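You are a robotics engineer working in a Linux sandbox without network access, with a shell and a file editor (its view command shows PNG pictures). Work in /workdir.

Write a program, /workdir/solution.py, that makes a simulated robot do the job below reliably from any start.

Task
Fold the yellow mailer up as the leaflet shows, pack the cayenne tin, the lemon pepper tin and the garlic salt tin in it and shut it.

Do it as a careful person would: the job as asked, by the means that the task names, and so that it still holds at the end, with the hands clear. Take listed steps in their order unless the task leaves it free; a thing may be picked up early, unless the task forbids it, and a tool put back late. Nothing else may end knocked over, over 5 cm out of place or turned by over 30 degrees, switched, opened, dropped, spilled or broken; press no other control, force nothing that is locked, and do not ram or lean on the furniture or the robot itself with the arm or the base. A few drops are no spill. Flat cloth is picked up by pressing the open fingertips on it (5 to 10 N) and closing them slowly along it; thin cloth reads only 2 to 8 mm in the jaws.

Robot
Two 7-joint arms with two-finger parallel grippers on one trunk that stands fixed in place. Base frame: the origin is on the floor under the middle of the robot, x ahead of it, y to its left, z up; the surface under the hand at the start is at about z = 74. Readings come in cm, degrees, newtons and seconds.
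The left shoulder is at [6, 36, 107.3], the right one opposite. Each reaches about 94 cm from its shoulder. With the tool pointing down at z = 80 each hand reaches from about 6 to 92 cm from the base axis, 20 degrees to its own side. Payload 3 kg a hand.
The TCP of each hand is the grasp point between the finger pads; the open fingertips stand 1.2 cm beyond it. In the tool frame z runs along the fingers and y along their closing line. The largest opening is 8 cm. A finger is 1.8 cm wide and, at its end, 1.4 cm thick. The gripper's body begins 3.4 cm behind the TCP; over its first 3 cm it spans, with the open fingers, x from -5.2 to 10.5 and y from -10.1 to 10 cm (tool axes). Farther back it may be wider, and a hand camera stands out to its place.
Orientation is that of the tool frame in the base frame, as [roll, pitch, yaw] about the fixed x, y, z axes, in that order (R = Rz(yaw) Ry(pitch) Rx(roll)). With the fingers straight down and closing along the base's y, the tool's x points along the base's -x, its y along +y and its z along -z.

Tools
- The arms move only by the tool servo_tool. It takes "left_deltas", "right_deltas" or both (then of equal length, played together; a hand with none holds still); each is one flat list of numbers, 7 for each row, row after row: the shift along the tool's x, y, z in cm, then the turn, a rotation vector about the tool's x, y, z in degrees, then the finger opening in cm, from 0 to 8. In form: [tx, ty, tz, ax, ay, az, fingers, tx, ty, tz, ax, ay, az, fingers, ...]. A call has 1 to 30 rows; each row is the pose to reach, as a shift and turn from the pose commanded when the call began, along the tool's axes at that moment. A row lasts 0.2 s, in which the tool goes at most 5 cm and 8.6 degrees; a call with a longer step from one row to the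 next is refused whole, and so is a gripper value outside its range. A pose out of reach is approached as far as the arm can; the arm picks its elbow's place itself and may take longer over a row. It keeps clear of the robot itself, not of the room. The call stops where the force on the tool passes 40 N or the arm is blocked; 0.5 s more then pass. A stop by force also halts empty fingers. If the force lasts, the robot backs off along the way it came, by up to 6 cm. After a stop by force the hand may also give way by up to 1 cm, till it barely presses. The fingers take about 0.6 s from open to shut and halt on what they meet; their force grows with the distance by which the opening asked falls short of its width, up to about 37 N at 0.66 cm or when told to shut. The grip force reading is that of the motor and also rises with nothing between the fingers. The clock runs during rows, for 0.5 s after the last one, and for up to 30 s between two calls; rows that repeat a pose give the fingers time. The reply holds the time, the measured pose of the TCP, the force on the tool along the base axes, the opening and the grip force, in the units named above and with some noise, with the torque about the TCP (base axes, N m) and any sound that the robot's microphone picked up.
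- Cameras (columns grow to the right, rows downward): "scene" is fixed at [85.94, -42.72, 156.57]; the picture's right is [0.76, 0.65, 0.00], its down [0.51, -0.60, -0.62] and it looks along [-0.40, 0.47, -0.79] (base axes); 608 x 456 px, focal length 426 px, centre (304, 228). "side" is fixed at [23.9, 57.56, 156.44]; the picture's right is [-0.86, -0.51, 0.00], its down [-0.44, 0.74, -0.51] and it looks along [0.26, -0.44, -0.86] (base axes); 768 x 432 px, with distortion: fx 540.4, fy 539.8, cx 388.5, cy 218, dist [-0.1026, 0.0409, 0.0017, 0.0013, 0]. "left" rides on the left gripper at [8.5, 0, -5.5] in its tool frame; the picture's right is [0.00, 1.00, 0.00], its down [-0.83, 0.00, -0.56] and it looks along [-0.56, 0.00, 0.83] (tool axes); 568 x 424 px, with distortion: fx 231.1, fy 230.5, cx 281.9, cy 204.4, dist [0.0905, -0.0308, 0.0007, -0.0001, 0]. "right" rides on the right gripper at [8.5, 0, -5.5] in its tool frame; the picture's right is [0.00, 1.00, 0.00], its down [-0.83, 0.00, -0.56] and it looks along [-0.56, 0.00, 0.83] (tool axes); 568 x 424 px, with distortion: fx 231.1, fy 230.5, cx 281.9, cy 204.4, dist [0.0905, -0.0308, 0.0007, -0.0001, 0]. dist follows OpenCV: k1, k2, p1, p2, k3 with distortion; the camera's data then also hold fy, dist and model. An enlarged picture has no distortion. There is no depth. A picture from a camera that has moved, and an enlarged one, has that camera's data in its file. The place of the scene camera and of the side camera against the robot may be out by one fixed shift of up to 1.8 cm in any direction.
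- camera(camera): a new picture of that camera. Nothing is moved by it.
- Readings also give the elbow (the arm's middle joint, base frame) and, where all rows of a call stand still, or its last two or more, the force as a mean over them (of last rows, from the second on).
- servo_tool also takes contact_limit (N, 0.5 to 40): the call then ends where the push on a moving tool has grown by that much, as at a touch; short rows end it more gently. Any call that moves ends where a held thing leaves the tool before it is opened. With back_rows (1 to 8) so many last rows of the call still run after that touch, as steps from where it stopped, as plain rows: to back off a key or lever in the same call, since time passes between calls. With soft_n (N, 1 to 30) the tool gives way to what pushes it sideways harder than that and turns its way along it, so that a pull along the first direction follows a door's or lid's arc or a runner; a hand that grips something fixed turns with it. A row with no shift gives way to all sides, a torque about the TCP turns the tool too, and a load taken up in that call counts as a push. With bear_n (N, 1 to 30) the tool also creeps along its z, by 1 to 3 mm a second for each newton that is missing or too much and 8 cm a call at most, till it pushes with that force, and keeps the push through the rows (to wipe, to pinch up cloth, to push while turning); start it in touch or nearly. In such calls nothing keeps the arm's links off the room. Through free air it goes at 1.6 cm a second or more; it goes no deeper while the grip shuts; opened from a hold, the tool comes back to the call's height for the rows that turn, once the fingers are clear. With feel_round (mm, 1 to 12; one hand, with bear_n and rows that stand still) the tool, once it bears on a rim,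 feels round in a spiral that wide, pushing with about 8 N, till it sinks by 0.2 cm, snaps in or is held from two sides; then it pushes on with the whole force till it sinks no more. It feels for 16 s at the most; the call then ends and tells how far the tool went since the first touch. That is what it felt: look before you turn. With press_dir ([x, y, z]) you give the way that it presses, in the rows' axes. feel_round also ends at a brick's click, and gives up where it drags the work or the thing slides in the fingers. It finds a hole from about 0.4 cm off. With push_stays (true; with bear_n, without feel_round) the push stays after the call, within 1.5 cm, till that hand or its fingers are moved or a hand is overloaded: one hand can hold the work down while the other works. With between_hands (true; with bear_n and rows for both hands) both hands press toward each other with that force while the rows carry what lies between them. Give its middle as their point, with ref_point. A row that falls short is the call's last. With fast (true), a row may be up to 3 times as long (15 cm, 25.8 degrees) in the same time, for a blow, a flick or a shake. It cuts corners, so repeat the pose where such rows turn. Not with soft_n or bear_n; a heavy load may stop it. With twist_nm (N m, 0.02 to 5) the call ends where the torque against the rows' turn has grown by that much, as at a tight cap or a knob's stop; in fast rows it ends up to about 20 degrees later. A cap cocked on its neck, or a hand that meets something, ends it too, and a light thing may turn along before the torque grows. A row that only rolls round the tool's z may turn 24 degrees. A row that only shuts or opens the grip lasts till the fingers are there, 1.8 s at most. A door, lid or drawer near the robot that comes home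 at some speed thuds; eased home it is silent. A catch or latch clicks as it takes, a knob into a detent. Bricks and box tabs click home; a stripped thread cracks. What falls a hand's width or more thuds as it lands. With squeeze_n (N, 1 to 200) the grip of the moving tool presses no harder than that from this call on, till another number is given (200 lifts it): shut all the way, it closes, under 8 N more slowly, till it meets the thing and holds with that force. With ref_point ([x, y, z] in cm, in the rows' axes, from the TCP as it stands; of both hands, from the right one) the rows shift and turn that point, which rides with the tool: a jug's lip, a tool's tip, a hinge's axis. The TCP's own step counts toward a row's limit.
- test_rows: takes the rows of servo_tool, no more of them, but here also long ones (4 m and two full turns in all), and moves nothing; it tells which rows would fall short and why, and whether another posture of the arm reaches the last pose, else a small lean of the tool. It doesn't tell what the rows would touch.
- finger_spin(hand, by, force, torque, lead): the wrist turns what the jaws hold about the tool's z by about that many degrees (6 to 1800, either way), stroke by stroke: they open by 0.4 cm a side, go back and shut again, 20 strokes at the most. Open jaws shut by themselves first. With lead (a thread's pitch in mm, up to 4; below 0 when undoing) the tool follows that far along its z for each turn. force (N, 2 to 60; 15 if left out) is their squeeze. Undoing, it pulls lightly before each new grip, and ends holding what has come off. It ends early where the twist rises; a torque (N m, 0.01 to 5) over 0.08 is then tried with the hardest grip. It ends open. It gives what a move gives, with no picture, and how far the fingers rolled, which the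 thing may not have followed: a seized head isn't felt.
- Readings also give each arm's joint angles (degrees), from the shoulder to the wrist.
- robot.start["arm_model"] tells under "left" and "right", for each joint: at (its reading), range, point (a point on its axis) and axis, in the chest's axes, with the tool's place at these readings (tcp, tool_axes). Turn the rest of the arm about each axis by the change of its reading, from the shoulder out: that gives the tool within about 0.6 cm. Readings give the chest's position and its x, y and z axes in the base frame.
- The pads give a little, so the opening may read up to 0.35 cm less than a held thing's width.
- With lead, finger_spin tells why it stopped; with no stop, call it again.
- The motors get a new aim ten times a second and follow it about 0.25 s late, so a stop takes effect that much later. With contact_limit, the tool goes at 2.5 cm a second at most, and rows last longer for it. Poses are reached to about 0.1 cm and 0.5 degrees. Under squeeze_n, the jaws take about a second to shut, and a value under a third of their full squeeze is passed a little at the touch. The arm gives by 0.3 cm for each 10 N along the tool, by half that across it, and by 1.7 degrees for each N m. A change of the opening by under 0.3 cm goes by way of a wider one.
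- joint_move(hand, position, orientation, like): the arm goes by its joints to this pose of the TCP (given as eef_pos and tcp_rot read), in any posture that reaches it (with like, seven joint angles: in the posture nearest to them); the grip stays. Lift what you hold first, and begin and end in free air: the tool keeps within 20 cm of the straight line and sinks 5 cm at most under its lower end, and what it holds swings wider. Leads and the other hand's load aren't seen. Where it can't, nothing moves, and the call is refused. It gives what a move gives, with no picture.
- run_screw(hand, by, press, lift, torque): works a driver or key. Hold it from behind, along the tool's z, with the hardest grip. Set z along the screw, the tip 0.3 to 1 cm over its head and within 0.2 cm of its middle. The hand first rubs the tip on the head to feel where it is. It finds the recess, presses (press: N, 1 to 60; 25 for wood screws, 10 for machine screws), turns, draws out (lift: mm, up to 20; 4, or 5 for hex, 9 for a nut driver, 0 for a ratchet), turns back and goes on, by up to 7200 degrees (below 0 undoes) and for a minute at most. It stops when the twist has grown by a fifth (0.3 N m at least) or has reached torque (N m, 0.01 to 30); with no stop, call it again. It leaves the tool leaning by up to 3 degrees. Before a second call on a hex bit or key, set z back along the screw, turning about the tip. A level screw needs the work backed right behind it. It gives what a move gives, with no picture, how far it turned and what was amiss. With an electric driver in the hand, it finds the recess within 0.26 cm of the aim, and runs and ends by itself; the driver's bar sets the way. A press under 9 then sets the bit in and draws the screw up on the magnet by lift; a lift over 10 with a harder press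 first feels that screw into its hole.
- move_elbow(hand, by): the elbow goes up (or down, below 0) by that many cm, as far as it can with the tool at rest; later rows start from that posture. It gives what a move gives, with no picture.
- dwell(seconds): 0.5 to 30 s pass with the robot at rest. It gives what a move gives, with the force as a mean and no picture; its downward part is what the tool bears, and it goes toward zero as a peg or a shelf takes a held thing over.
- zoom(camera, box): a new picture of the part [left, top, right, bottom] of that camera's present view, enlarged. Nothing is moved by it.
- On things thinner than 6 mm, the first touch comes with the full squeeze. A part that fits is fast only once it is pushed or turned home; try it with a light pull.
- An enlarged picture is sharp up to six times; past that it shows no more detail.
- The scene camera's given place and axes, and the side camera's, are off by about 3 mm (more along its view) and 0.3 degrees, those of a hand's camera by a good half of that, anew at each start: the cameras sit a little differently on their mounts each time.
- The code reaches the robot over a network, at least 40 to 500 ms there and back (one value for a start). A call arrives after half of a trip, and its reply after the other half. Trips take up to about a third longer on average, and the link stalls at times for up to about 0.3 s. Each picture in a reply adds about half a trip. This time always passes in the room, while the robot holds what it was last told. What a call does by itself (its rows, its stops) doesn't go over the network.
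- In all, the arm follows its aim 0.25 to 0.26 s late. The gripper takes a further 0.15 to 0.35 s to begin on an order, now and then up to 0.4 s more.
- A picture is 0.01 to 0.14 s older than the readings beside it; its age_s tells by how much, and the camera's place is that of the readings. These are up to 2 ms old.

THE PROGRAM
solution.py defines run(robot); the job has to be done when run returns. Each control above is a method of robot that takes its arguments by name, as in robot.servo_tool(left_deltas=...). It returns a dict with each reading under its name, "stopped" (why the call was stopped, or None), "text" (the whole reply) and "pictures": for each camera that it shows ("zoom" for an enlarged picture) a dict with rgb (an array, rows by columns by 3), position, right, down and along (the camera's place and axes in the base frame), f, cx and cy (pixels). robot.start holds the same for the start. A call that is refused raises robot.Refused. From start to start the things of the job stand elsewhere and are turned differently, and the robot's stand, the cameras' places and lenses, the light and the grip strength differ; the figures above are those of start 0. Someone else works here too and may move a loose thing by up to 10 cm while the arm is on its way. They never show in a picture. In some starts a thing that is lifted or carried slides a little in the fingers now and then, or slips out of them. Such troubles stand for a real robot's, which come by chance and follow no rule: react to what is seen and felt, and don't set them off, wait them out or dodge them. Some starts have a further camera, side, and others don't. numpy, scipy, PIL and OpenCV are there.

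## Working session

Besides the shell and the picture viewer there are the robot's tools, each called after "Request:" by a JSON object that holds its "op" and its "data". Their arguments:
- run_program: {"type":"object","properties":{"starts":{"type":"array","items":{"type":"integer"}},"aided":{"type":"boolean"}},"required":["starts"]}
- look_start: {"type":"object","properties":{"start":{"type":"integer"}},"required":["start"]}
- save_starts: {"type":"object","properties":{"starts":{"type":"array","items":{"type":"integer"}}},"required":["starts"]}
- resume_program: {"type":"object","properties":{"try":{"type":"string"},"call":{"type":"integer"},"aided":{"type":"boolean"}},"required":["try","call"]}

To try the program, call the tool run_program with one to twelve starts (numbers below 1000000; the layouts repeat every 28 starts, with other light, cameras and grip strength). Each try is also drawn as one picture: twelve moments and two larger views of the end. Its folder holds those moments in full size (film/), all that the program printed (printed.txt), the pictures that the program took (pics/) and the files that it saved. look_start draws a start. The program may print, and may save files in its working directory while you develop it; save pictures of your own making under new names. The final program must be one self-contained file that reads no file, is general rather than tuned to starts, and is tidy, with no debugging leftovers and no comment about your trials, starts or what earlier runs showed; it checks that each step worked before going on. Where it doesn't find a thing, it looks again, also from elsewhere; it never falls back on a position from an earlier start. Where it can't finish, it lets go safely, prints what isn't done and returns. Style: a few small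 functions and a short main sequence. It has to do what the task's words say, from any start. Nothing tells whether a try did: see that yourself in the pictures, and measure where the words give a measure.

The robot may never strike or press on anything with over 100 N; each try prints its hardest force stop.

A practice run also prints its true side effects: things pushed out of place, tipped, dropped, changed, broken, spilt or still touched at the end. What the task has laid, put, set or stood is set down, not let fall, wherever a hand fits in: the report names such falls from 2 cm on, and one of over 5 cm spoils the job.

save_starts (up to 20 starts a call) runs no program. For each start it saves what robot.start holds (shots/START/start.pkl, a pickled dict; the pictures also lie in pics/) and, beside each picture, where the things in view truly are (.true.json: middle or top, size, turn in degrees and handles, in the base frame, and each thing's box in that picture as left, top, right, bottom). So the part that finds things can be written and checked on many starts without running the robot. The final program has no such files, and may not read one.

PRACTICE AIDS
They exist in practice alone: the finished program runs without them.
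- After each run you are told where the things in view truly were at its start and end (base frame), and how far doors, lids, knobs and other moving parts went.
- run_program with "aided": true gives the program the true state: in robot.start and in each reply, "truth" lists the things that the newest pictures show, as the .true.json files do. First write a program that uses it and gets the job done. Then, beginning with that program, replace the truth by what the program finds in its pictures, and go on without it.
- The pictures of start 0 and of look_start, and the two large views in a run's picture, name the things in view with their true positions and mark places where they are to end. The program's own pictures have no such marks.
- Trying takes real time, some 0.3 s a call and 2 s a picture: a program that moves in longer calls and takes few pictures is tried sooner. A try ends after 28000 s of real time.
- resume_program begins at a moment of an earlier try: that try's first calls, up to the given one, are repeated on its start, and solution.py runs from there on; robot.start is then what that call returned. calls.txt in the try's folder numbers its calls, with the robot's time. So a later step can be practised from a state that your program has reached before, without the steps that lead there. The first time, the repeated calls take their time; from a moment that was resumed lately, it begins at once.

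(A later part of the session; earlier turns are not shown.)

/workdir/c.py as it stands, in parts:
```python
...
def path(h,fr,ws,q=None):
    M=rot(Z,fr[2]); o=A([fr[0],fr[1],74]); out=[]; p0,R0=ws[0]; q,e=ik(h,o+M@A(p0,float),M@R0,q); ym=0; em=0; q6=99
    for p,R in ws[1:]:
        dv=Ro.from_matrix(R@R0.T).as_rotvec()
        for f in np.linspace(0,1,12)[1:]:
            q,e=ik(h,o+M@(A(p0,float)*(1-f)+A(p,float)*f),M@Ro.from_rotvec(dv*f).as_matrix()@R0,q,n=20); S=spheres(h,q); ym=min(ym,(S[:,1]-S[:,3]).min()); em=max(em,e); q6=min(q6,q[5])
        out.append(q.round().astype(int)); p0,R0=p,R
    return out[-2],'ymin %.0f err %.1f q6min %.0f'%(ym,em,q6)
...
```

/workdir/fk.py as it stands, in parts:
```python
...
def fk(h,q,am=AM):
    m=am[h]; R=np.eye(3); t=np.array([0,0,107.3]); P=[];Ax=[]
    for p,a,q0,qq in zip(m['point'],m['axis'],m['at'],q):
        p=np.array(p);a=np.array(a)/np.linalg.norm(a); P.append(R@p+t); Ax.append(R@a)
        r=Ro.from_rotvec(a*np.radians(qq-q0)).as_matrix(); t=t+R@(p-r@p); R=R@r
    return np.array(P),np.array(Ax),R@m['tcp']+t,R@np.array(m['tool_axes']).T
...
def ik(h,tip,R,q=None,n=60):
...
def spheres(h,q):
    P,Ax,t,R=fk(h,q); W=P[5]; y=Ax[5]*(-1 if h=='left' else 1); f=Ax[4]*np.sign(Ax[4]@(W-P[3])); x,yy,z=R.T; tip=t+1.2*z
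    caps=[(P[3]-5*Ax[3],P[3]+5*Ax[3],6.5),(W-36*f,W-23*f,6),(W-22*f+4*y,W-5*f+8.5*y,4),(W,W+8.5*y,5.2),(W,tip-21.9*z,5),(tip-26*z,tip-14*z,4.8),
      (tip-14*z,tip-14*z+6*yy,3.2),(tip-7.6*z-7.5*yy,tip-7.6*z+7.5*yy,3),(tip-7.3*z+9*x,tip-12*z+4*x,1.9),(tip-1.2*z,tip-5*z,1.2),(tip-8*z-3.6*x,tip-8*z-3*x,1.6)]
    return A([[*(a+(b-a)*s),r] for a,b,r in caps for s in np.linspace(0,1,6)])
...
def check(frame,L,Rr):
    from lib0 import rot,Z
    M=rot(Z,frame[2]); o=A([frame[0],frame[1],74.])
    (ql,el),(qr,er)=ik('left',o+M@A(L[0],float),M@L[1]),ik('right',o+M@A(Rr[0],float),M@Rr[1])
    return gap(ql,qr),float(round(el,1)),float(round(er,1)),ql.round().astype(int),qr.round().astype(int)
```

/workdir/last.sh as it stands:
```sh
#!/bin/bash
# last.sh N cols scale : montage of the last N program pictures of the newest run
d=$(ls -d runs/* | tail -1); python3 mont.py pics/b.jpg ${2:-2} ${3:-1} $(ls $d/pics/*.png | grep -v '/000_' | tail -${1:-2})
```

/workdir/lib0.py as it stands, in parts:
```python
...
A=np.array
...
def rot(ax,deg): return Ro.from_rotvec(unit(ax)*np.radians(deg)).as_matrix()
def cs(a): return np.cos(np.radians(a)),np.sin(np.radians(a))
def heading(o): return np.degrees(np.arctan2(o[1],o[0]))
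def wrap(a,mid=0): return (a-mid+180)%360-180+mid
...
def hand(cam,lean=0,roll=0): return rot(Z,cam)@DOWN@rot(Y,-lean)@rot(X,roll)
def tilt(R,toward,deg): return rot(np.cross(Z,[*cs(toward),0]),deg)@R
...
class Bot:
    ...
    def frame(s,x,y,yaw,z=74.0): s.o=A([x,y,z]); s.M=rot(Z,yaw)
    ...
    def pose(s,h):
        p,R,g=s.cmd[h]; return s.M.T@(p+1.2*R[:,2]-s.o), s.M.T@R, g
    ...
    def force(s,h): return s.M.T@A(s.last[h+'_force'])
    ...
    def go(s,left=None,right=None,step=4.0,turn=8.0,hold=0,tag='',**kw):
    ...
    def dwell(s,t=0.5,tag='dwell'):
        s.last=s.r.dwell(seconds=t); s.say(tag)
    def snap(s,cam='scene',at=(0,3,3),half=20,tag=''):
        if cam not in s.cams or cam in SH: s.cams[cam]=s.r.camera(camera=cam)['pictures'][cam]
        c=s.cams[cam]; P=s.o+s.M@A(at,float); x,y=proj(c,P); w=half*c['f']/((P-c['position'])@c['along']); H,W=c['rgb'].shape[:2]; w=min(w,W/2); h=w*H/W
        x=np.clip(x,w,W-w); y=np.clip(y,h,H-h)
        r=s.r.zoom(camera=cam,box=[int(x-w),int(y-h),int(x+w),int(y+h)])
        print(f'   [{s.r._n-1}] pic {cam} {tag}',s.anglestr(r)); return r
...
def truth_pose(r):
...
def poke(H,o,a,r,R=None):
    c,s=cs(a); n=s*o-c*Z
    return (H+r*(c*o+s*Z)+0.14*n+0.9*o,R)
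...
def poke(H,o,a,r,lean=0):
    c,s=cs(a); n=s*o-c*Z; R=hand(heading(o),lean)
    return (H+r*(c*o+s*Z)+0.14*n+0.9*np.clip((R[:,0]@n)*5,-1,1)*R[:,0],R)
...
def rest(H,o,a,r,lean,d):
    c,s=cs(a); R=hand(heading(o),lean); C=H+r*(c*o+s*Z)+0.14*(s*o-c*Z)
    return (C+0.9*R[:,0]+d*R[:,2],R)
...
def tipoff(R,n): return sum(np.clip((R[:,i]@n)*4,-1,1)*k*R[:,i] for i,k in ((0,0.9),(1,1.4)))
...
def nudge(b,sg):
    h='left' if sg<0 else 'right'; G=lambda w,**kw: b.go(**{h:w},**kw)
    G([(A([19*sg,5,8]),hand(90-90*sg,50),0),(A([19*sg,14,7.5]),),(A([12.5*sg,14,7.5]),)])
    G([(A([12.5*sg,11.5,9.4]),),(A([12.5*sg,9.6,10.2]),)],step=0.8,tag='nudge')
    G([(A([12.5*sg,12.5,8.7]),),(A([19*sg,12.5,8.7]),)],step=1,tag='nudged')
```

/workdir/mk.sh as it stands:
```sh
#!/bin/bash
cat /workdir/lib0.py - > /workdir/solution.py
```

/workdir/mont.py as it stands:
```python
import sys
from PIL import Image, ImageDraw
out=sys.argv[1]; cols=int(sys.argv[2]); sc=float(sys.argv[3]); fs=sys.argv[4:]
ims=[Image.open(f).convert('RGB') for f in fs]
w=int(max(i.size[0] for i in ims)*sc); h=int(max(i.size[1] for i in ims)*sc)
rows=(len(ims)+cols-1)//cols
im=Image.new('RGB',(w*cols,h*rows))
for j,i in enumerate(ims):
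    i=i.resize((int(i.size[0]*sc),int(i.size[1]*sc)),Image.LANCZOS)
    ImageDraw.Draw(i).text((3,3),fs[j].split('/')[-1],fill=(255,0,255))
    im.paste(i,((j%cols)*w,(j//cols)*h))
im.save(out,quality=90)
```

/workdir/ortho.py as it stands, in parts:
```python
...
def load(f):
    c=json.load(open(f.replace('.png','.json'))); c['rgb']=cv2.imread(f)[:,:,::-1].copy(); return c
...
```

```bash
cd /workdir; cat runs/060_start14/printed.txt | cut -c1-220; ls runs/060_start14 runs/060_start14/pics; ls pics | head -50; cat runs/057_start14/printed.txt | cut -c1-200
```

```text
[2] nudge L[-12.55   9.67  10.3 ] F[-1.5  0.4 -0.7] M=50.0,24.1,-90.0 bw=91 fw=89 l=-26 lbe=78 llwg=4 rbe=-7
[3] nudged L[-19.04  12.56   8.75] M=50.0,24.1,-89.7 bw=81 llwg=2
[5] raised R[ 6.52 -3.96  8.3 ] g0.29 M=50.6,24.1,-90.0 tilt27 bw=76 fw=63 l=-27 lfe=88
[6] under L[-22.3   -1.81   1.45] M=50.6,24.1,-89.8 tilt27 lbe=77
[7] lowered R[ 6.5  -5.12  3.75] F[0.6 0.8 1.5] g0.29 M=50.1,24.1,-90.6 tilt1 bw=75 fw=88 liw=3 low=8 lwt=4
[8] bear R[ 6.52 -5.11  3.65] F[ 1.6 -0.6  9.2] g0.29 M=50.1,24.1,-90.6 fw=89
[9] rest L[-17.59  -1.93   6.54] liw=10 llwg=1 low=35 lwt=16
[10] poke L[-14.78  -1.96   9.77] M=50.1,24.1,-90.0 lbe=78 liw=9 low=57
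[11] turned L[-14.91  -0.92   9.53] F[-1.6 -0.8  0.8] liw=8 low=60 lwt=14
[12] opened L[-17.48  -0.9    7.99] M=50.0,24.1,-89.8 bw=74 lbe=79 low=61 lwt=13
[13] hem40 L[-10.9    0.04   7.7 ] lbe=90 lfe=90 liw=15 low=90 lwt=24
[14] hem90 L[-7.8   0.1   5.61] F[-0.3 -0.3  2.2] M=50.1,24.1,-90.0 lbe=96 liw=22 lwt=63
   [16] pic scene  lbe=95 lwt=65
[17] hem105 L[-7.77  0.05  4.63] F[-0.7  1.3  0.5] lbe=91 lfe=89 liw=34 low=87 lwt=72
[18] hem120 L[-7.81  0.03  3.85] F[-0.6 -0.5  2.2] M=50.0,24.1,-90.0 lbe=94 liw=56 low=89 lwt=64
[19] hem135 L[-8.12  0.09  3.14] F[-1.9  0.8  0. ] g3.7 M=50.1,24.0,-90.3 lbe=91 liw=75 lwt=62
[20] hem148 L[-8.36  0.07  2.63] F[-1.6  0.   0.5] M=50.1,24.1,-90.1 bw=75 lbe=89 liw=89 low=88 lwt=59
[21] hem160 L[-8.71  0.09  2.37] F[ 0.4 -0.1  4.9] M=50.1,24.1,-90.0 liw=105 low=89 lwt=53
[22] LEFT left L[-9.1   0.06  2.2 ] F[ 6.1 -1.6  3.4] g1.83 R[ 6.43 -5.15  3.63] F[-1.6  1.2  7.3] g0.29 stopped in row 3 (left hand): the held thing left the tool; the commanded pose is now the measured one M=50.1,24.2,
[23] hem170 L[-9.1   0.05  2.2 ] F[ 4.6 -0.1  7. ] g1.83 bw=76 lwt=46
[24] shut L[-9.46 -0.1   2.18] F[ 9.4 -1.9  0.3] g1.6 M=50.0,24.4,-89.4 liw=122 lwt=47
[25] palm L[-9.45 -0.03  2.01] d[ 0.05 -0.03  0.21] F[ 6.5 -2.5  9.6] g1.66 liw=123 lwt=45
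[26] palm L[-9.46 -0.03  1.99] d[ 0.04 -0.03  0.49] F[ 7.1 -6.6 15.8] g1.63 bw=77 liw=122 lwt=47
[27] palm L[-9.49 -0.02  1.96] d[ 0.01 -0.02  0.76] F[ 7.2 -5.1 19.8] g1.59 lwt=48
[28] palm L[-9.49  0.01  1.95] d[0.01 0.01 1.05] F[ 7.  -9.4 31.4] g1.59 fw=88 liw=120 lwt=50
[30] open L[-9.73 -0.03  1.98] bw=78 fw=89 lbe=89 lfe=89 liw=110 low=89
[31] up L[-9.56 -0.03  8.86] M=50.0,24.3,-89.8 lbe=78 lfe=88 liw=73 low=52 lwt=37
   [33] pic scene  
runs/060_start14:
calls.txt
film
film.png
pics
printed.txt
solution.py

runs/060_start14/pics:
081_scene.json
081_scene.png
082_zoom.json
082_zoom.png
102_zoom.json
102_zoom.png
a.jpg
b.jpg
ov0.jpg
ov1.jpg
[1] bear R[ 6.48 -5.14  3.64] F[ 2.8 -3.1 10. ] g0.29 M=49.9,24.2,-90.0 bw=73 fw=90 lbe=-7 lfe=88 rbe=-7
[2] at L[-14.04   9.07   3.19] M=49.9,24.2,-89.8 llwg=-2
[3] e60 L[-13.15   2.71   2.9 ] F[-1.   1.9 -1. ] M=49.8,24.2,-88.9 lbe=51
[4] e80 L[-11.79   2.45   2.77] F[-1.6  0.1  0.6] M=49.9,24.2,-89.7 lbe=78
[5] e100 L[-10.7    2.68   2.6 ] F[-0.8 -0.7  1.6] M=49.9,24.1,-89.8 bw=89 lbe=98
[6] ear L[-6.64  2.16  2.66] M=50.0,24.1,-90.3 bw=76 fw=89 l=-29 lbe=141
[7] off L[-16.93   0.06   3.16] M=50.0,24.1,-89.8 bw=71 fw=90 lbe=77
[18] pre L[-22.86  -0.01   0.09] F[-4.5  1.1 -0.2] 
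[19] arc 8 L[-22.69   0.03   1.88] F[-4.3  0.7  0.5] M=50.0,24.0,-90.0 liw=4 low=4 lwt=4
[20] arc 15 L[-22.17   0.07   3.34] d[-0.15  0.07  0.05] F[-4.9  0.5  1.2] liw=11 lwt=11
[21] arc 21 L[-21.59  -0.01   4.35] d[-0.16 -0.01  0.11] F[-4.5  0.8  2. ] liw=15 lwt=17
[22] dwell L[-21.44  -0.04   4.25] R[ 6.53 -5.13  3.64] F[ 1.4 -0.2  6.8] g0.29 M=50.0,24.1,-89.8 fw=89 liw=-1 low=0 lwt=0
[23] off L[-23.98   0.04   0.96] 
   [25] pic scene  
```

View /workdir/start0/pics/000_scene.png

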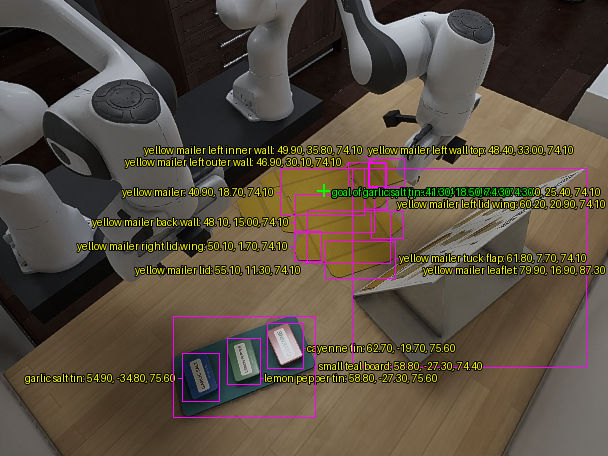

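```bash
cd /workdir; ./last.sh 2 2 1; python3 - <<'E'
import json
t=json.load(open('shots/14/pics/000_scene.true.json')) if __import__('os').path.exists('shots/14/pics/000_scene.true.json') else None
import glob
print(glob.glob('shots/14/*'),glob.glob('shots/14/*/*'))
print(json.dumps(t)[:5000])
E
```

```text
['shots/14/start.pkl', 'shots/14/pics'] ['shots/14/pics/000_scene.png', 'shots/14/pics/000_left.json', 'shots/14/pics/000_left.png', 'shots/14/pics/000_side.true.json', 'shots/14/pics/000_scene.json', 'shots/14/pics/000_scene.true.json', 'shots/14/pics/000_right.true.json', 'shots/14/pics/000_right.png', 'shots/14/pics/000_left.true.json', 'shots/14/pics/000_side.json', 'shots/14/pics/000_right.json', 'shots/14/pics/000_side.png']
{"time_s": 0.0, "things": [{"name": "yellow mailer", "centre": [52.2, 21.9, 74.1], "size": [19.6, 10.3, 0.3], "yaw": -23.0, "tilt": 0, "foot_top_z": [74.0, 74.3], "box": [225, 256, 338, 340]}, {"name": "cayenne tin", "centre": [47.2, -18.7, 75.6], "size": [7.8, 4.9, 1.6], "yaw": -105.0, "tilt": 0, "foot_top_z": [74.8, 76.4], "box": [361, 176, 395, 200]}, {"name": "yellow mailer inside", "top": [52.4, 22.3, 74.3], "size": [15.2, 7.6], "yaw": -23.0}, {"name": "lemon pepper tin", "centre": [55.3, -21.3, 75.6], "size": [7.8, 4.9, 1.6], "yaw": -110.0, "tilt": 0, "foot_top_z": [74.8, 76.4], "box": [333, 164, 367, 187]}, {"name": "garlic salt tin", "centre": [63.4, -24.0, 75.6], "size": [7.8, 4.9, 1.6], "yaw": -104.0, "tilt": 0, "foot_top_z": [74.8, 76.4], "box": [309, 153, 340, 175]}, {"name": "yellow mailer back wall", "centre": [55.3, 29.4, 74.1], "moves": "turns", "axis": [0.92, -0.39, 0.0], "pivot": [54.2, 26.7, 74.1], "now": -0.0, "shut_open": [90.0, 0.0], "box": [199, 280, 292, 358]}, {"name": "yellow mailer right back ear", "centre": [66.1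, 24.7, 74.1], "handles": [[67.5, 23.7, 74.1]], "moves": "turns", "axis": [-0.39, -0.92, 0.0], "pivot": [64.1, 25.8, 74.1], "now": 0.0, "shut_open": [90.0, 0.0], "box": [194, 269, 225, 294]}, {"name": "yellow mailer right lid wing", "centre": [68.4, 32.6, 74.1], "handles": [[70.7, 32.7, 74.1]], "moves": "turns", "axis": [-0.39, -0.92, 0.0], "pivot": [66.4, 33.2, 74.1], "now": 0.0, "shut_open": [90.0, 0.0], "box": [151, 293, 200, 322]}, {"name": "yellow mailer lid", "centre": [58.4, 36.7, 74.1], "moves": "turns", "axis": [0.92, -0.39, 0.0], "pivot": [56.5, 32.1, 74.1], "now": -0.0, "shut_open": [90.0, 0.0], "box": [152, 297, 261, 391]}, {"name": "yellow mailer right outer wall", "centre": [64.0, 17.0, 74.1], "moves": "turns", "axis": [-0.39, -0.92, 0.0], "pivot": [61.3, 18.1, 74.1], "now": -0.0, "shut_open": [90.0, 0.0], "box": [208, 242, 268, 279]}, {"name": "yellow mailer right wall top", "centre": [67.0, 15.7, 74.1], "moves": "turns", "axis": [-0.39, -0.92, 0.0], "pivot": [66.7, 15.9, 74.1], "now": -0.0, "shut_open": [90.0, 0.0], "box": [208, 242, 249, 263]}, {"name": "yellow mailer tuck flap", "centre": [61.3, 43.7, 74.1], "handles": [[62.0, 45.4, 74.1]], "moves": "turns", "axis": [0.92, -0.39, 0.0], "pivot": [60.3, 41.3, 74.1], "now": -0.0, "shut_open": [90.0, 0.0], "box": [128, 326, 206, 404]}, {"name": "yellow mailer right inner wall", "centre": [70.0, 14.5, 74.1], "handles": [[72.0, 13.7, 74.1]], "moves": "turns", "axis": [-0.39, -0.92, 0.0], "pivot": [67.3, 15.6, 74.1], "now": -0.0, "shut_open": [90.0, 0.0], "box": [194, 230, 248, 262]}, {"name": "yellow mailer left back ear", "centre": [44.4, 33.8, 74.1], "handles": [[42.7, 34.1, 74.1]], "moves": "turns", "axis": [0.39, 0.92, 0.0], "pivot": [46.6, 33.1, 74.1], "now": 0.0, "shut_open": [90.0, 0.0], "box": [265, 339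, 308, 370]}, {"name": "yellow mailer left lid wing", "centre": [48.4, 40.9, 74.1], "handles": [[46.9, 42.7, 74.1]], "moves": "turns", "axis": [0.39, 0.92, 0.0], "pivot": [50.3, 39.9, 74.1], "now": 0.0, "shut_open": [90.0, 0.0], "box": [212, 355, 264, 403]}, {"name": "yellow mailer front wall", "centre": [49.1, 14.5, 74.1], "moves": "turns", "axis": [-0.92, 0.39, 0.0], "pivot": [50.2, 17.2, 74.1], "now": 0.0, "shut_open": [90.0, 0.0], "box": [270, 245, 359, 308]}]}
```

View /workdir/pics/b.jpg

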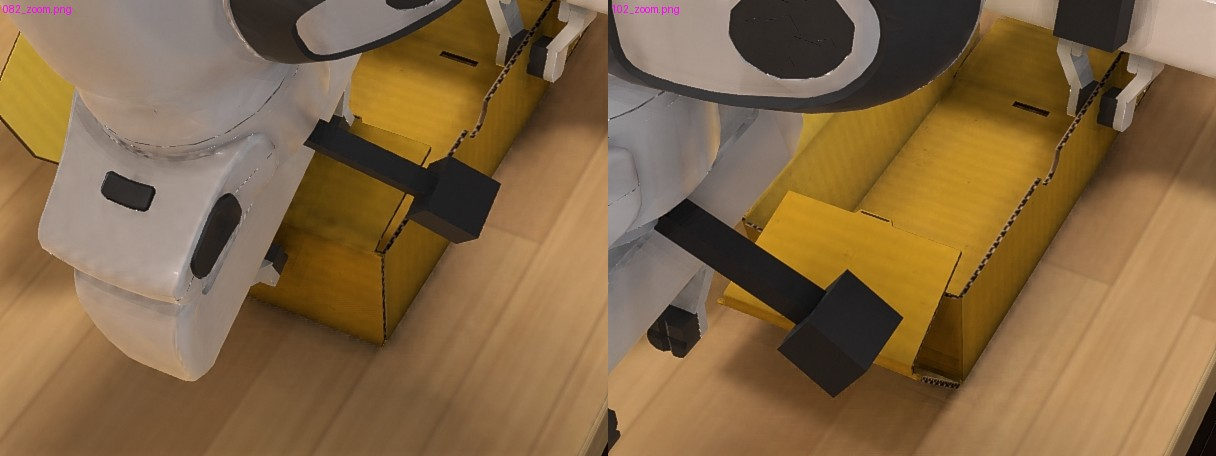

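```bash
cd /workdir; cut -c1-110 runs/060_start14/calls.txt | tail -40; python3 - <<'E'
from lib0 import *
import fk
F=(50,24,-90)
Lp=((-9.5,0,2.2),hand(-90))
for lean in (30,40,50):
  for tw in (0,):
    R=hand(0,lean)
    print(lean,fk.check(F,Lp,((12,5.5,4),R)))
    M=rot(Z,-90); q,e=fk.ik('right',A([50,24,74])+M@A([12,5.5,4]),M@R); S=fk.spheres('right',q); print((S[:,1]-S[:,3]).min())
E
```

```text
36 95.5 s servo_tool
37 97.0 s servo_tool
38 99.2 s servo_tool
39 100.2 s servo_tool
40 101.1 s servo_tool
41 104.7 s servo_tool
42 108.4 s servo_tool
43 112.2 s servo_tool
44 114.1 s servo_tool
45 116.9 s servo_tool
46 119.2 s servo_tool
47 121.1 s servo_tool
48 124.2 s servo_tool
49 126.4 s servo_tool
50 128.6 s servo_tool
51 130.9 s servo_tool
52 132.9 s servo_tool
53 136.4 s servo_tool
54 138.6 s servo_tool
55 141.0 s servo_tool
56 142.5 s servo_tool
57 142.6 s camera
58 142.7 s zoom
59 144.8 s servo_tool
60 146.8 s servo_tool
61 148.7 s servo_tool
62 150.8 s servo_tool
63 152.7 s servo_tool
64 154.3 s servo_tool
65 155.3 s servo_tool
66 157.4 s servo_tool
67 159.1 s servo_tool
68 160.3 s servo_tool
69 161.4 s servo_tool
70 162.6 s servo_tool
71 164.2 s servo_tool
72 166.0 s servo_tool
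73 168.2 s servo_tool
74 169.8 s servo_tool
75 169.9 s zoom
30 ((11.0, 3, 3), 0.0, 0.0, array([  3,  21,   0, 147,   0,  12,   4]), array([ 10,  50,  33, 108,   5,  12, -65]))
-36.85034581987604
40 ((12.6, 3, 3), 0.0, 0.0, array([  3,  21,   0, 147,   0,  12,   4]), array([  0,  56,  44, 110,  12,   6, -79]))
-40.435074466572914
50 ((15.0, 3, 3), 0.0, 0.0, array([  3,  21,   0, 147,   0,  12,   4]), array([-10,  66,  54, 111,  17,   2, -94]))
-44.36440005789821
```

```bash
cd /workdir; ./mk.sh <<'E'
def job(b,robot):
    b.frame(*truth_pose(robot.start)); b.cmd['right'][2]=0
    G=lambda w,**k: b.go(left=w,**k); K=lambda w,**k: b.go(right=w,**k)
    K((b.pose('right')[0]+0.1*Z,),tag='unpress')
    G((A([-9.5,0,2.3]),hand(-90),0),step=0.3,hold=6,tag='shut',squeeze_n=25)
    K((None,None,4),hold=3,tag='rel')
    K([(A([12,-5,12]),),(A([20,5.8,9]),hand(0,42),5),(A([16,5.8,6]),),(A([11.8,5.8,3.5]),)],tag='at ear')
    K((A([11.8,5.05-2.5,3.5]),),step=0.3,hold=2,tag='push')
    b.snap('scene',(0,0,4),18)
    G((None,None,0),squeeze_n=10,hold=3,tag='soft')
    for z in (1.9,1.6,1.3,1.0,0.7):
        G((A([-9.5,0,z]),),hold=2,tag='palm')
        if b.force('left')[2]>24: break
    G((None,None,0),squeeze_n=200,hold=3,tag='hard')
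    G((None,None,4),hold=3,tag='open'); G((A([-9.5,0,9]),),step=1,tag='up')
    K([(A([11.8,5.8,3.5]),),(A([20,5.8,9]),)],tag='off')
    b.go(left=((-25,0,14),)); b.snap('scene',(-6,0,4),15)
E
```

```text
(no output)
```

Request:
{"op": "resume_program", "data": {"try": "060_start14", "call": 63, "aided": true}}

```text
start 14: the program ran to its end; ended at 179 s after 19 calls; force stops 0; side effects: none; picture: runs/061_start14/film.png
truly, at the start (base frame, cm): yellow mailer middle [52.2, 21.9, 74.1], turned -23.0 degrees; cayenne tin middle [47.2, -18.7, 75.6], turned -105.0 degrees; yellow mailer inside top [52.4, 22.3, 74.3], turned -23.0 degrees; lemon pepper tin middle [55.3, -21.3, 75.6], turned -110.0 degrees; garlic salt tin middle [63.4, -24.0, 75.6], turned -104.0 degrees; yellow mailer back wall middle [55.3, 29.4, 74.1], turned to -0.0 degrees (shut 90.0, open 0.0); yellow mailer right back ear middle [66.1, 24.7, 74.1], turned to 0.0 degrees (shut 90.0, open 0.0); yellow mailer right lid wing middle [68.4, 32.6, 74.1], turned to 0.0 degrees (shut 90.0, open 0.0); yellow mailer lid middle [58.4, 36.7, 74.1], turned to -0.0 degrees (shut 90.0, open 0.0); yellow mailer right outer wall middle [64.0, 17.0, 74.1], turned to -0.0 degrees (shut 90.0, open 0.0); yellow mailer right wall top middle [67.0, 15.7, 74.1], turned to -0.0 degrees (shut 90.0, open 0.0); yellow mailer tuck flap middle [61.3, 43.7, 74.1], turned to -0.0 degrees (shut 90.0, open 0.0); yellow mailer right inner wall middle [70.0, 14.5, 74.1], turned to -0.0 degrees (shut 90.0, open 0.0); yellow mailer left back ear middle [44.4, 33.8, 74.1], turned to 0.0 degrees (shut 90.0, open 0.0); yellow mailer left lid wing middle [48.4, 40.9, 74.1], turned to 0.0 degrees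 (shut 90.0, open 0.0); yellow mailer front wall middle [49.1, 14.5, 74.1], turned to 0.0 degrees (shut 90.0, open 0.0)
truly, at the end (base frame, cm): yellow mailer middle [46.5, 24.6, 74.1], turned -90.0 degrees; cayenne tin middle [47.2, -18.7, 75.6], turned -105.0 degrees; yellow mailer inside top [46.9, 24.6, 74.3], turned -90.0 degrees; lemon pepper tin middle [55.3, -21.3, 75.6], turned -110.0 degrees; garlic salt tin middle [63.4, -24.0, 75.6], turned -104.0 degrees; yellow mailer right lid wing middle [56.3, 13.7, 83.6], turned to -0.0 degrees (shut 90.0, open 0.0); yellow mailer right back ear middle [52.2, 12.8, 76.9], turned to 2.4 degrees (shut 90.0, open 0.0); yellow mailer right inner wall middle [46.5, 5.3, 74.2], turned to -0.0 degrees (shut 90.0, open 0.0); yellow mailer right wall top middle [46.5, 8.5, 74.2], turned to -0.0 degrees (shut 90.0, open 0.0); yellow mailer left wall top middle [46.6, 38.1, 79.1], turned to 35.7 degrees (shut 90.0, open 0.0); yellow mailer right outer wall middle [46.5, 11.8, 74.2], turned to 0.6 degrees (shut 90.0, open 0.0); yellow mailer left lid wing middle [56.4, 35.4, 83.7], turned to 1.2 degrees (shut 90.0, open 0.0); yellow mailer left inner wall middle [46.6, 35.4, 80.4], turned to 72.6 degrees (shut 90.0, open 0.0); yellow mailer left outer wall middle [46.6, 36.3, 76.5], turned to 51.8 degrees (shut 90.0, open 0.0); yellow mailer left back ear middle [50.2, 34.6, 77.4], turned to 77.5 degrees (shut 90.0, open 0.0); yellow mailer right front ear middle [39.6, 12.9, 76.3], turned to 0.0 degrees (shut 90.0, open 0.0)
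truly, parts that move: yellow mailer back wall turns from 90 (shut) to 0 (open) degrees: -0 at the start, -0 to 91.2 on the way, 76 at the end; yellow mailer right back ear turns from 90 (shut) to 0 (open) degrees: 0 at the start, -6.9 to 16.1 on the way, 2.4 at the end; yellow mailer right lid wing turns from 90 (shut) to 0 (open) degrees: 0 at the start, 0 to 0 on the way, -0 at the end; yellow mailer lid turns from 90 (shut) to 0 (open) degrees: -0 at the start, -29.9 to -0 on the way, -26.7 at the end; yellow mailer right outer wall turns from 90 (shut) to 0 (open) degrees: -0 at the start, -0 to 1.1 on the way, 0.6 at the end; yellow mailer right wall top turns from 90 (shut) to 0 (open) degrees: -0 at the start, -0 to -0 on the way, -0 at the end; yellow mailer tuck flap turns from 90 (shut) to 0 (open) degrees: -0 at the start, -0.6 to -0 on the way, -0.6 at the end; yellow mailer right inner wall turns from 90 (shut) to 0 (open) degrees: -0 at the start, -0 to -0 on the way, -0 at the end
[1] unpress R[ 6.54 -5.21  3.63] F[ 1.3 -0.6  8.3] g0.25 M=50.1,24.2,-90.0 bw=75 fw=89 lbe=89 lfe=89 liw=104 llwg=1 low=89 lwt=54 rbe=-7
[2] shut L[-9.51 -0.03  2.27] F[-0.7 -1.3 -0.1] g0.92 M=50.2,24.2,-90.2 lbe=90 lfe=90 liw=123 low=90 lwt=55
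[3] rel R[ 6.47 -5.17  3.64] M=50.2,24.2,-90.0 bw=76 lwt=56
[4] at ear R[12.06  5.65  2.97] d[ 0.15 -0.09 -0.3 ] M=50.2,24.2,-89.8 bw=77 liw=122
[5] push R[11.85  2.54  3.2 ] d[ 0.05 -0.01 -0.3 ] F[1.7 2.8 0.2] M=49.9,24.2,-92.0 lwt=57 rbe=16
   [7] pic scene  M=49.9,24.2,-91.9
[8] soft L[-9.51 -0.07  2.29] F[-1.7 -2.5  0.1] g0.98 M=49.8,24.2,-92.0 rbe=15
[9] palm L[-9.54 -0.06  2.15] d[-0.04 -0.06  0.25] F[-1.  -2.2  4.6] g0.96 M=49.8,24.2,-92.2 rbe=13
[10] palm L[-9.56 -0.05  2.14] d[-0.06 -0.05  0.54] F[-1.4 -4.4 12.1] g0.95 liw=121 lwt=58
[11] palm L[-9.55  0.06  1.9 ] d[-0.05  0.06  0.6 ] F[-1.9 -5.3 15.9] g1.04 M=49.8,24.3,-92.3 lwt=57 rbe=11
[12] palm L[-9.56  0.08  1.89] d[-0.06  0.08  0.89] F[-2.6 -4.  20.3] g1.0 lwt=58 rbe=10
[13] palm L[-9.57  0.09  1.87] d[-0.07  0.09  1.17] F[-2.6 -7.1 29.5] g0.99 liw=120 lwt=59
[14] hard L[-9.6   0.11  1.87] d[-0.1   0.11  1.17] F[-4.3 -7.6 28.3] g0.89 lwt=60 rbe=9
[15] open L[-9.58  0.13  1.95] d[-0.08  0.13  1.25] rot1.1 F[-0.1 -0.6  3. ] M=49.7,24.7,-93.6 lbe=89 lfe=89 liw=104 low=89 lwt=51 rbe=2
[16] up L[-9.52 -0.21  9.08] M=47.0,24.6,-90.5 tilt23 lbe=79 lfe=78 liw=73 low=60 lwt=36 row=1
[17] off R[19.8   5.92  8.71] d[-0.14  0.09 -0.2 ] M=46.9,24.6,-91.0 tilt23 bw=76 low=59
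   [19] pic scene  M=46.5,24.6,-90.2 lbe=78 low=52
```

```bash
cd /workdir; cat >> lib0.py <<'E'
def hemgo(b,sg,a0=20):
    h,k=('left','right') if sg<0 else ('right','left'); G=lambda w,**kw: b.go(**{h:w},**kw)
    o=sg*X; H=9.82*o+0.14*Z-2.0*Y
    def strad(P,n,rho,g,tw=1):
        R=tilt(hand(heading(o)-sg*tw*wrap(sg*(heading(o)+90))),heading(o),rho); c=cs(rho)[0]*o-cs(rho)[1]*Z
        if g==0: return (P+tipoff(R,n),R,0)
        return (P+(g/2+0.7+0.7*np.clip(4*(c@n),-1,1))*c,R,g)
    G([(A([25*sg,-2,2.5]),hand(heading(o),45),0),(A([19.5*sg,-2,2.5]),)],tag='under')
    G([rest(H,o,a,r,l,d) for a,r,l,d in ((30,12.2,47,2.2),(45,12.2,48,2.2))],step=1,tag='rest')
    G([poke(H,o,a,11,45) for a in (45,55,68)],step=1,tag='poke')
    c,s=cs(70); n=s*o-c*Z; P=H+10.8*(c*o+s*Z)+0.14*n+1.0*Y
    G([strad(P,n,l,0,t) for t,l in ((0.33,40),(0.66,35),(1,30))],tag='turned')
    G([strad(P,n,30,g) for g in (1.5,3,4.5,6)],step=0.4,tag='opened')
    def hem(f,r=4.1):
        c,s=cs(f); n=c*o+s*Z; a=cs(f/2)
        return 9.82*o+6.06*Z+0.68*(-a[1]*o+a[0]*Z)+r*(-s*o+c*Z)+0.14*n-1.0*Y,n
    G([strad(*hem(f),30,6) for f in (-10,0,20,40)],step=1,tag='hem40')
    G([strad(*hem(f),l,5.6) for f,l in ((60,30),(75,28),(90,25))],step=1,tag='hem90')
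    for f in (105,120,135,148,160,170):
        P,n=hem(f); rho=(180-f)*0.28; g=(10.0-P@o)/cs(rho)[0]; G(strad(P,n,rho,g),step=0.4,hold=2,tag='hem%d'%f)
E
./mk.sh <<'E'
def job(b,robot):
    b.frame(*truth_pose(robot.start)); b.cmd['right'][2]=0; b.cmd['left'][2]=0
    G=lambda w,**k: b.go(left=w,**k); K=lambda w,**k: b.go(right=w,**k)
    sg=-1;o=sg*X; H=9.82*o+0.14*Z-2.0*Y
    G([poke(H,o,a,11,45) for a in (55,40,25)]+[(A([-26,-2,4]),)],step=1,tag='down')
    nudge(b,-1)
    b.dwell(5)
    G([(A([-26,8,8]),)])
    hemgo(b,-1)
    G((A([-9.5,-1,2.3]),hand(-90),0),step=0.3,hold=6,tag='shut',squeeze_n=15)
    for z in (1.9,1.6,1.3,1.0,0.7):
        G((A([-9.5,-1,z]),),hold=2,tag='palm')
        if b.force('left')[2]>24: break
    G((None,None,0),squeeze_n=200,hold=3,tag='hard')
    G((None,None,4),hold=3,tag='open'); G((A([-9.5,-1,9]),),step=1,tag='up')
    b.go(left=((-25,0,14),)); b.snap('scene',(-6,0,4),15)
E
```

```text
(no output)
```

Request:
{"op": "resume_program", "data": {"try": "060_start14", "call": 52, "aided": true}}

```text
start 14: the program ran to its end; ended at 193 s after 32 calls; force stops 0; side effects: fry mailer front is still touched; picture: runs/062_start14/film.png
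truly, at the start (base frame, cm): yellow mailer middle [52.2, 21.9, 74.1], turned -23.0 degrees; cayenne tin middle [47.2, -18.7, 75.6], turned -105.0 degrees; yellow mailer inside top [52.4, 22.3, 74.3], turned -23.0 degrees; lemon pepper tin middle [55.3, -21.3, 75.6], turned -110.0 degrees; garlic salt tin middle [63.4, -24.0, 75.6], turned -104.0 degrees; yellow mailer back wall middle [55.3, 29.4, 74.1], turned to -0.0 degrees (shut 90.0, open 0.0); yellow mailer right back ear middle [66.1, 24.7, 74.1], turned to 0.0 degrees (shut 90.0, open 0.0); yellow mailer right lid wing middle [68.4, 32.6, 74.1], turned to 0.0 degrees (shut 90.0, open 0.0); yellow mailer lid middle [58.4, 36.7, 74.1], turned to -0.0 degrees (shut 90.0, open 0.0); yellow mailer right outer wall middle [64.0, 17.0, 74.1], turned to -0.0 degrees (shut 90.0, open 0.0); yellow mailer right wall top middle [67.0, 15.7, 74.1], turned to -0.0 degrees (shut 90.0, open 0.0); yellow mailer tuck flap middle [61.3, 43.7, 74.1], turned to -0.0 degrees (shut 90.0, open 0.0); yellow mailer right inner wall middle [70.0, 14.5, 74.1], turned to -0.0 degrees (shut 90.0, open 0.0); yellow mailer left back ear middle [44.4, 33.8, 74.1], turned to 0.0 degrees (shut 90.0, open 0.0); yellow mailer left lid wing middle [48.4, 40.9, 74.1], turned to 0.0 degrees (shut 90.0, open 0.0); yellow mailer front wall middle [49.1, 14.5, 74.1], turned to 0.0 degrees (shut 90.0, open 0.0)
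truly, at the end (base frame, cm): yellow mailer middle [50.1, 24.2, 74.2], turned -90.0 degrees; cayenne tin middle [47.2, -18.7, 75.6], turned -105.0 degrees; yellow mailer inside top [50.5, 24.2, 74.3], turned -90.0 degrees; lemon pepper tin middle [55.3, -21.3, 75.6], turned -110.0 degrees; garlic salt tin middle [63.4, -24.0, 75.6], turned -104.0 degrees; yellow mailer right front ear middle [44.9, 12.4, 77.0], turned to 0.0 degrees (shut 90.0, open 0.0); yellow mailer front wall middle [44.9, 24.2, 77.1], turned to 89.2 degrees (shut 90.0, open 0.0); yellow mailer right outer wall middle [50.1, 11.4, 74.2], turned to 0.5 degrees (shut 90.0, open 0.0); yellow mailer right wall top middle [50.1, 8.1, 74.2], turned to -0.0 degrees (shut 90.0, open 0.0); yellow mailer right back ear middle [56.0, 12.5, 76.9], turned to -6.9 degrees (shut 90.0, open 0.0); yellow mailer back wall middle [55.8, 24.2, 77.1], turned to 79.3 degrees (shut 90.0, open 0.0); yellow mailer left wall top middle [50.0, 37.7, 79.1], turned to 37.4 degrees (shut 90.0, open 0.0); yellow mailer right lid wing middle [59.4, 13.4, 83.9], turned to -0.0 degrees (shut 90.0, open 0.0); yellow mailer left inner wall middle [50.0, 35.0, 80.4], turned to 71.7 degrees (shut 90.0, open 0.0); yellow mailer left front ear middle [47.1, 33.7, 77.0], turned to 88.2 degrees (shut 90.0, open 0.0); yellow mailer lid middle [59.3, 24.2, 83.9], turned to -26.8 degrees (shut 90.0, open 0.0)
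truly, parts that move: yellow mailer back wall turns from 90 (shut) to 0 (open) degrees: -0 at the start, -0 to 91.2 on the way, 79.3 at the end; yellow mailer right back ear turns from 90 (shut) to 0 (open) degrees: 0 at the start, -6.9 to 0 on the way, -6.9 at the end; yellow mailer right lid wing turns from 90 (shut) to 0 (open) degrees: 0 at the start, 0 to 0 on the way, -0 at the end; yellow mailer lid turns from 90 (shut) to 0 (open) degrees: -0 at the start, -29.9 to -0 on the way, -26.8 at the end; yellow mailer right outer wall turns from 90 (shut) to 0 (open) degrees: -0 at the start, -0 to 0.5 on the way, 0.5 at the end; yellow mailer right wall top turns from 90 (shut) to 0 (open) degrees: -0 at the start, -0 to -0 on the way, -0 at the end; yellow mailer tuck flap turns from 90 (shut) to 0 (open) degrees: -0 at the start, -0.6 to -0 on the way, -0.5 at the end; yellow mailer right inner wall turns from 90 (shut) to 0 (open) degrees: -0 at the start, -0 to -0 on the way, -0 at the end
0.0,24.2,-89.7 bw=75 fw=89 l=-27 lfe=88 liw=4 low=25 lwt=7 rbe=-7
[3] nudge L[-12.6    9.57  10.31] F[-1.6  0.5  0.1] M=50.1,24.2,-90.0 bw=88 l=-24 lbe=77 llwg=6 low=22
[4] nudged L[-19.05  12.39   8.76] M=50.0,24.2,-90.1 bw=81 l=-25 llwg=2
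[5] dwell L[-19.02  12.41   8.77] R[ 6.46 -5.25  3.63] F[ 0.6 -0.   8.3] g0.29 
[7] under L[-19.59  -2.04   2.56] M=50.0,24.2,-90.0
[8] rest L[-17.53  -1.89   6.48] llwg=1 low=41
[9] poke L[-14.65  -2.04   9.65] bw=79 lbe=81 liw=7 low=60 lwt=12
[10] turned L[-14.82  -0.94   9.6 ] M=50.0,24.2,-90.2 bw=77 lbe=80 low=62
[11] opened L[-17.36  -0.96   8.09] F[-1.4  0.8  0.8] M=50.0,24.2,-90.0 bw=76 low=63 lwt=11
[12] hem40 L[-10.73  -0.98   7.77] F[-0.9  1.2  1.3] bw=75 lbe=90 lfe=90 liw=16 low=90 lwt=25
[13] hem90 L[-7.7  -1.02  5.71] d[ 0.08 -0.02  0.22] F[-0.  -0.2  2.5] lbe=96 liw=22 lwt=62
[14] hem105 L[-7.61 -1.05  4.74] M=50.0,24.2,-90.3 bw=76 lbe=100 liw=28 lwt=72
[15] hem120 L[-7.8  -1.02  3.92] F[-1.7  0.5  1.2] M=50.1,24.1,-90.2 lbe=96 liw=49 lwt=69
[16] hem135 L[-8.06 -0.91  3.2 ] F[-2.9 -0.3  0.2] g3.83 lbe=95 liw=69 lwt=66
[17] LEFT left L[-8.39 -0.86  3.11] F[-1.2 -0.1  1.7] R[ 6.58 -5.22  3.63] F[ 5.  -0.8  8.7] g0.29 stopped in row 3 (left hand): the held thing left the tool; the commanded pose is now the measured one M=50.1,24.0,-90.3 lbe=89 lfe=89 liw=80 low=88 lwt=63
[18] hem148 L[-8.38 -0.95  2.72] F[-2.   1.4  3.2] M=50.1,24.1,-90.1 lbe=90 liw=85 low=89
[19] hem160 L[-8.82 -0.94  2.28] F[-1.1  0.5  1.4] g2.22 M=50.1,24.0,-90.0 lbe=89 liw=106 lwt=56
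[20] hem170 L[-9.04 -0.97  2.21] F[ 2.1 -0.9  5.9] g1.83 M=50.1,24.1,-90.0 bw=77 liw=110
[21] shut L[-9.44 -1.    2.31] F[ 0.1  0.2 -4. ] g1.2 M=50.1,24.2,-90.0 lbe=90 lfe=90 liw=119 low=90
[22] palm L[-9.53 -0.97  2.16] d[-0.03  0.03  0.26] F[-4.  -0.5  4.4] g0.95 bw=78 liw=122
[23] palm L[-9.54 -0.96  2.15] d[-0.04  0.04  0.55] F[-2.7 -2.3 12.5] g0.94 lwt=57
[24] palm L[-9.54 -0.93  1.98] d[-0.04  0.07  0.68] F[-2.5 -1.9 15.6] g0.9 liw=121 lwt=58
[25] palm L[-9.53 -0.92  1.89] d[-0.03  0.08  0.89] F[-2.8 -3.  22.2] g0.92 liw=122 lwt=57
[26] palm L[-9.54 -0.91  1.88] d[-0.04  0.09  1.18] F[-3.2 -6.8 31.4] g0.93 bw=79 liw=121 lwt=58
[27] hard L[-9.56 -0.9   1.87] d[-0.06  0.1   1.17] F[-2.  -7.8 31.8] g0.87 M=50.1,24.2,-90.1 lwt=59
[28] open L[-9.53 -0.88  1.94] d[-0.03  0.12  1.24] F[ 1.6 -1.1  1.6] lbe=89 lfe=89 liw=106 low=89 lwt=55
[29] up L[-9.39 -1.05  8.97] M=50.1,24.2,-89.8 lbe=78 lfe=88 liw=72 low=52 lwt=37
   [32] pic scene  M=50.1,24.2,-89.9 l=-27
```

```bash
cd /workdir; ./mk.sh <<'E'
def job(b,robot):
    b.frame(*truth_pose(robot.start)); b.cmd['right'][2]=0; b.cmd['left'][2]=0
    G=lambda w,**k: b.go(left=w,**k); K=lambda w,**k: b.go(right=w,**k)
    def show(t):
        th={x['name'][14:]:x.get('now') for x in b.last['truth']}; print('    ',t,[th.get(k) for k in ('back wall','left wall top','left inner wall','left outer wall')])
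    b.verbose=False
    P=lambda u,z: (A([u,-1,z]),)
    G(P(-9.5,0.8),squeeze_n=12,tag='p'); show('0')
    for i in range(2): b.dwell(6); show('dwell')
    for i in range(2):
        G([P(-9.9,0.8),P(-9.4,0.8)]*5,step=0.3,tag='rock'); show('rock')
    for i in range(2):
        G([P(-9.5,2.2),P(-9.5,0.8)]*3,step=0.4,tag='pulse'); show('pulse')
    for i in range(3):
        G((None,None,1.8),hold=2); G((None,None,0),hold=4,tag='chew',squeeze_n=200); show('chew')
    G((None,None,4),hold=3,tag='open'); G((A([-9.5,-1,9]),),step=1,tag='up'); show('end')
E
```

```text
(no output)
```

Request:
{"op": "resume_program", "data": {"try": "062_start14", "call": 76, "aided": true}}

```text
start 14: the program ran to its end; ended at 232 s after 16 calls; force stops 1, the hardest at 44 N; side effects: fry mailer front is still touched; picture: runs/063_start14/film.png
truly, at the start (base frame, cm): yellow mailer middle [52.2, 21.9, 74.1], turned -23.0 degrees; cayenne tin middle [47.2, -18.7, 75.6], turned -105.0 degrees; yellow mailer inside top [52.4, 22.3, 74.3], turned -23.0 degrees; lemon pepper tin middle [55.3, -21.3, 75.6], turned -110.0 degrees; garlic salt tin middle [63.4, -24.0, 75.6], turned -104.0 degrees; yellow mailer back wall middle [55.3, 29.4, 74.1], turned to -0.0 degrees (shut 90.0, open 0.0); yellow mailer right back ear middle [66.1, 24.7, 74.1], turned to 0.0 degrees (shut 90.0, open 0.0); yellow mailer right lid wing middle [68.4, 32.6, 74.1], turned to 0.0 degrees (shut 90.0, open 0.0); yellow mailer lid middle [58.4, 36.7, 74.1], turned to -0.0 degrees (shut 90.0, open 0.0); yellow mailer right outer wall middle [64.0, 17.0, 74.1], turned to -0.0 degrees (shut 90.0, open 0.0); yellow mailer right wall top middle [67.0, 15.7, 74.1], turned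 to -0.0 degrees (shut 90.0, open 0.0); yellow mailer tuck flap middle [61.3, 43.7, 74.1], turned to -0.0 degrees (shut 90.0, open 0.0); yellow mailer right inner wall middle [70.0, 14.5, 74.1], turned to -0.0 degrees (shut 90.0, open 0.0); yellow mailer left back ear middle [44.4, 33.8, 74.1], turned to 0.0 degrees (shut 90.0, open 0.0); yellow mailer left lid wing middle [48.4, 40.9, 74.1], turned to 0.0 degrees (shut 90.0, open 0.0); yellow mailer front wall middle [49.1, 14.5, 74.1], turned to 0.0 degrees (shut 90.0, open 0.0)
truly, at the end (base frame, cm): yellow mailer middle [50.1, 24.3, 74.2], turned -90.0 degrees; cayenne tin middle [47.2, -18.7, 75.6], turned -105.0 degrees; yellow mailer inside top [50.5, 24.3, 74.3], turned -90.0 degrees; lemon pepper tin middle [55.3, -21.3, 75.6], turned -110.0 degrees; garlic salt tin middle [63.4, -24.0, 75.6], turned -104.0 degrees; yellow mailer left wall top middle [50.1, 33.9, 80.1], turned to 78.2 degrees (shut 90.0, open 0.0); yellow mailer right front ear middle [44.9, 12.6, 77.0], turned to 0.0 degrees (shut 90.0, open 0.0); yellow mailer left inner wall middle [50.1, 33.5, 77.3], turned to 100.9 degrees (shut 90.0, open 0.0); yellow mailer left outer wall middle [50.1, 34.2, 77.1], turned to 89.6 degrees (shut 90.0, open 0.0); yellow mailer left front ear middle [47.2, 33.9, 77.0], turned to 89.4 degrees (shut 90.0, open 0.0); yellow mailer front wall middle [44.9, 24.3, 77.1], turned to 88.9 degrees (shut 90.0, open 0.0); yellow mailer left back ear middle [53.4, 33.9, 77.2], turned to 89.4 degrees (shut 90.0, open 0.0); yellow mailer right outer wall middle [50.1, 11.5, 74.2], turned to 0.7 degrees (shut 90.0, open 0.0); yellow mailer left lid wing middle [58.8, 35.2, 84.2], turned to 1.3 degrees (shut 90.0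, open 0.0); yellow mailer right back ear middle [55.9, 12.6, 76.9], turned to -7.0 degrees (shut 90.0, open 0.0); yellow mailer back wall middle [55.7, 24.3, 77.1], turned to 82.6 degrees (shut 90.0, open 0.0)
truly, parts that move: yellow mailer back wall turns from 90 (shut) to 0 (open) degrees: -0 at the start, -0 to 88.4 on the way, 82.6 at the end; yellow mailer right back ear turns from 90 (shut) to 0 (open) degrees: 0 at the start, -7 to 0 on the way, -7 at the end; yellow mailer right lid wing turns from 90 (shut) to 0 (open) degrees: 0 at the start, 0 to 0 on the way, -0 at the end; yellow mailer lid turns from 90 (shut) to 0 (open) degrees: -0 at the start, -27 to -0 on the way, -25.3 at the end; yellow mailer right outer wall turns from 90 (shut) to 0 (open) degrees: -0 at the start, -0 to 0.7 on the way, 0.7 at the end; yellow mailer right wall top turns from 90 (shut) to 0 (open) degrees: -0 at the start, -0 to -0 on the way, -0 at the end; yellow mailer tuck flap turns from 90 (shut) to 0 (open) degrees: -0 at the start, -0.5 to -0 on the way, -0.5 at the end; yellow mailer right inner wall turns from 90 (shut) to 0 (open) degrees: -0 at the start, -0 to -0 on the way, -0 at the end
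[1] SPIKE left L[-9.5  -0.88  1.9 ] F[ 2.2 -2.5  3.7] g0.92 R[ 6.48 -5.13  3.63] F[-1.5  1.9  2.1] g0.25 stopped in row 1 (left hand): the force on the tool passed its limit at 44 N (the readings are from after the stop); the commanded pose is now the measured one 
    stopped in row 1 (left hand): the force on the tool passed its limit at 44 N (the readings are from after the stop); the commanded pose is now the measured one
[2] p L[-9.51 -0.88  1.89] d[-0.01  0.12  1.09] F[ 0.1 -5.6 33.6] g0.91 
     0 [78.9, 58.5, 120.8, 90.4]
[3] dwell L[-9.52 -0.83  1.85] d[-0.02  0.17  1.05] F[ 0.3 -5.8 31.6] g0.91 R[ 6.48 -5.16  3.62] F[-2.2  1.6  1.9] g0.25 
     dwell [80.3, 63.0, 116.7, 90.3]
[4] dwell L[-9.55 -0.81  1.81] d[-0.05  0.19  1.01] F[-0.1 -3.5 31.4] g0.91 R[ 6.48 -5.16  3.62] F[-1.6  2.2  1.3] g0.25 
     dwell [80.9, 66.9, 113.0, 90.1]
[5] rock L[-9.55 -0.8   1.79] d[-0.15  0.2   0.99] F[-2.6 -2.5 29.4] g0.92 
     rock [81.2, 69.3, 110.8, 90.0]
[6] rock L[-9.55 -0.8   1.77] d[-0.15  0.2   0.97] F[-3.1 -1.2 26.9] g0.92 
     rock [81.5, 71.7, 108.5, 89.9]
[7] pulse L[-9.56 -1.02  1.71] d[-0.06 -0.02  0.91] F[-2.7 -6.  27.8] g0.94 
     pulse [82.0, 76.0, 104.3, 90.2]
[8] pulse L[-9.51 -0.98  1.67] d[-0.01  0.02  0.87] F[-2.4 -7.4 26.9] g0.94 heard: click 
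     pulse [82.5, 79.8, 100.5, 90.3]
[10] chew L[-9.51 -0.97  1.7 ] d[0.   0.02 0.23] F[-1.3  0.4  2.2] g0.9 
     chew [82.6, 79.6, 100.8, 90.2]
[12] chew L[-9.51 -0.97  1.69] d[0.   0.02 0.21] F[-1.4 -1.2  6.9] g0.91 
     chew [82.6, 79.2, 101.2, 90.1]
[14] chew L[-9.53 -0.98  1.69] d[-0.02  0.    0.21] F[ 0.8 -1.1  4. ] g0.88 
     chew [82.6, 78.6, 101.8, 90.2]
[15] open L[-9.55 -0.99  1.7 ] d[-0.04 -0.01  0.22] F[-0.6 -0.4  3.4] 
[16] up L[-9.48 -0.92  8.1 ] d[ 0.01  0.05 -0.51] 
     end [82.6, 78.2, 100.9, 89.6]
```

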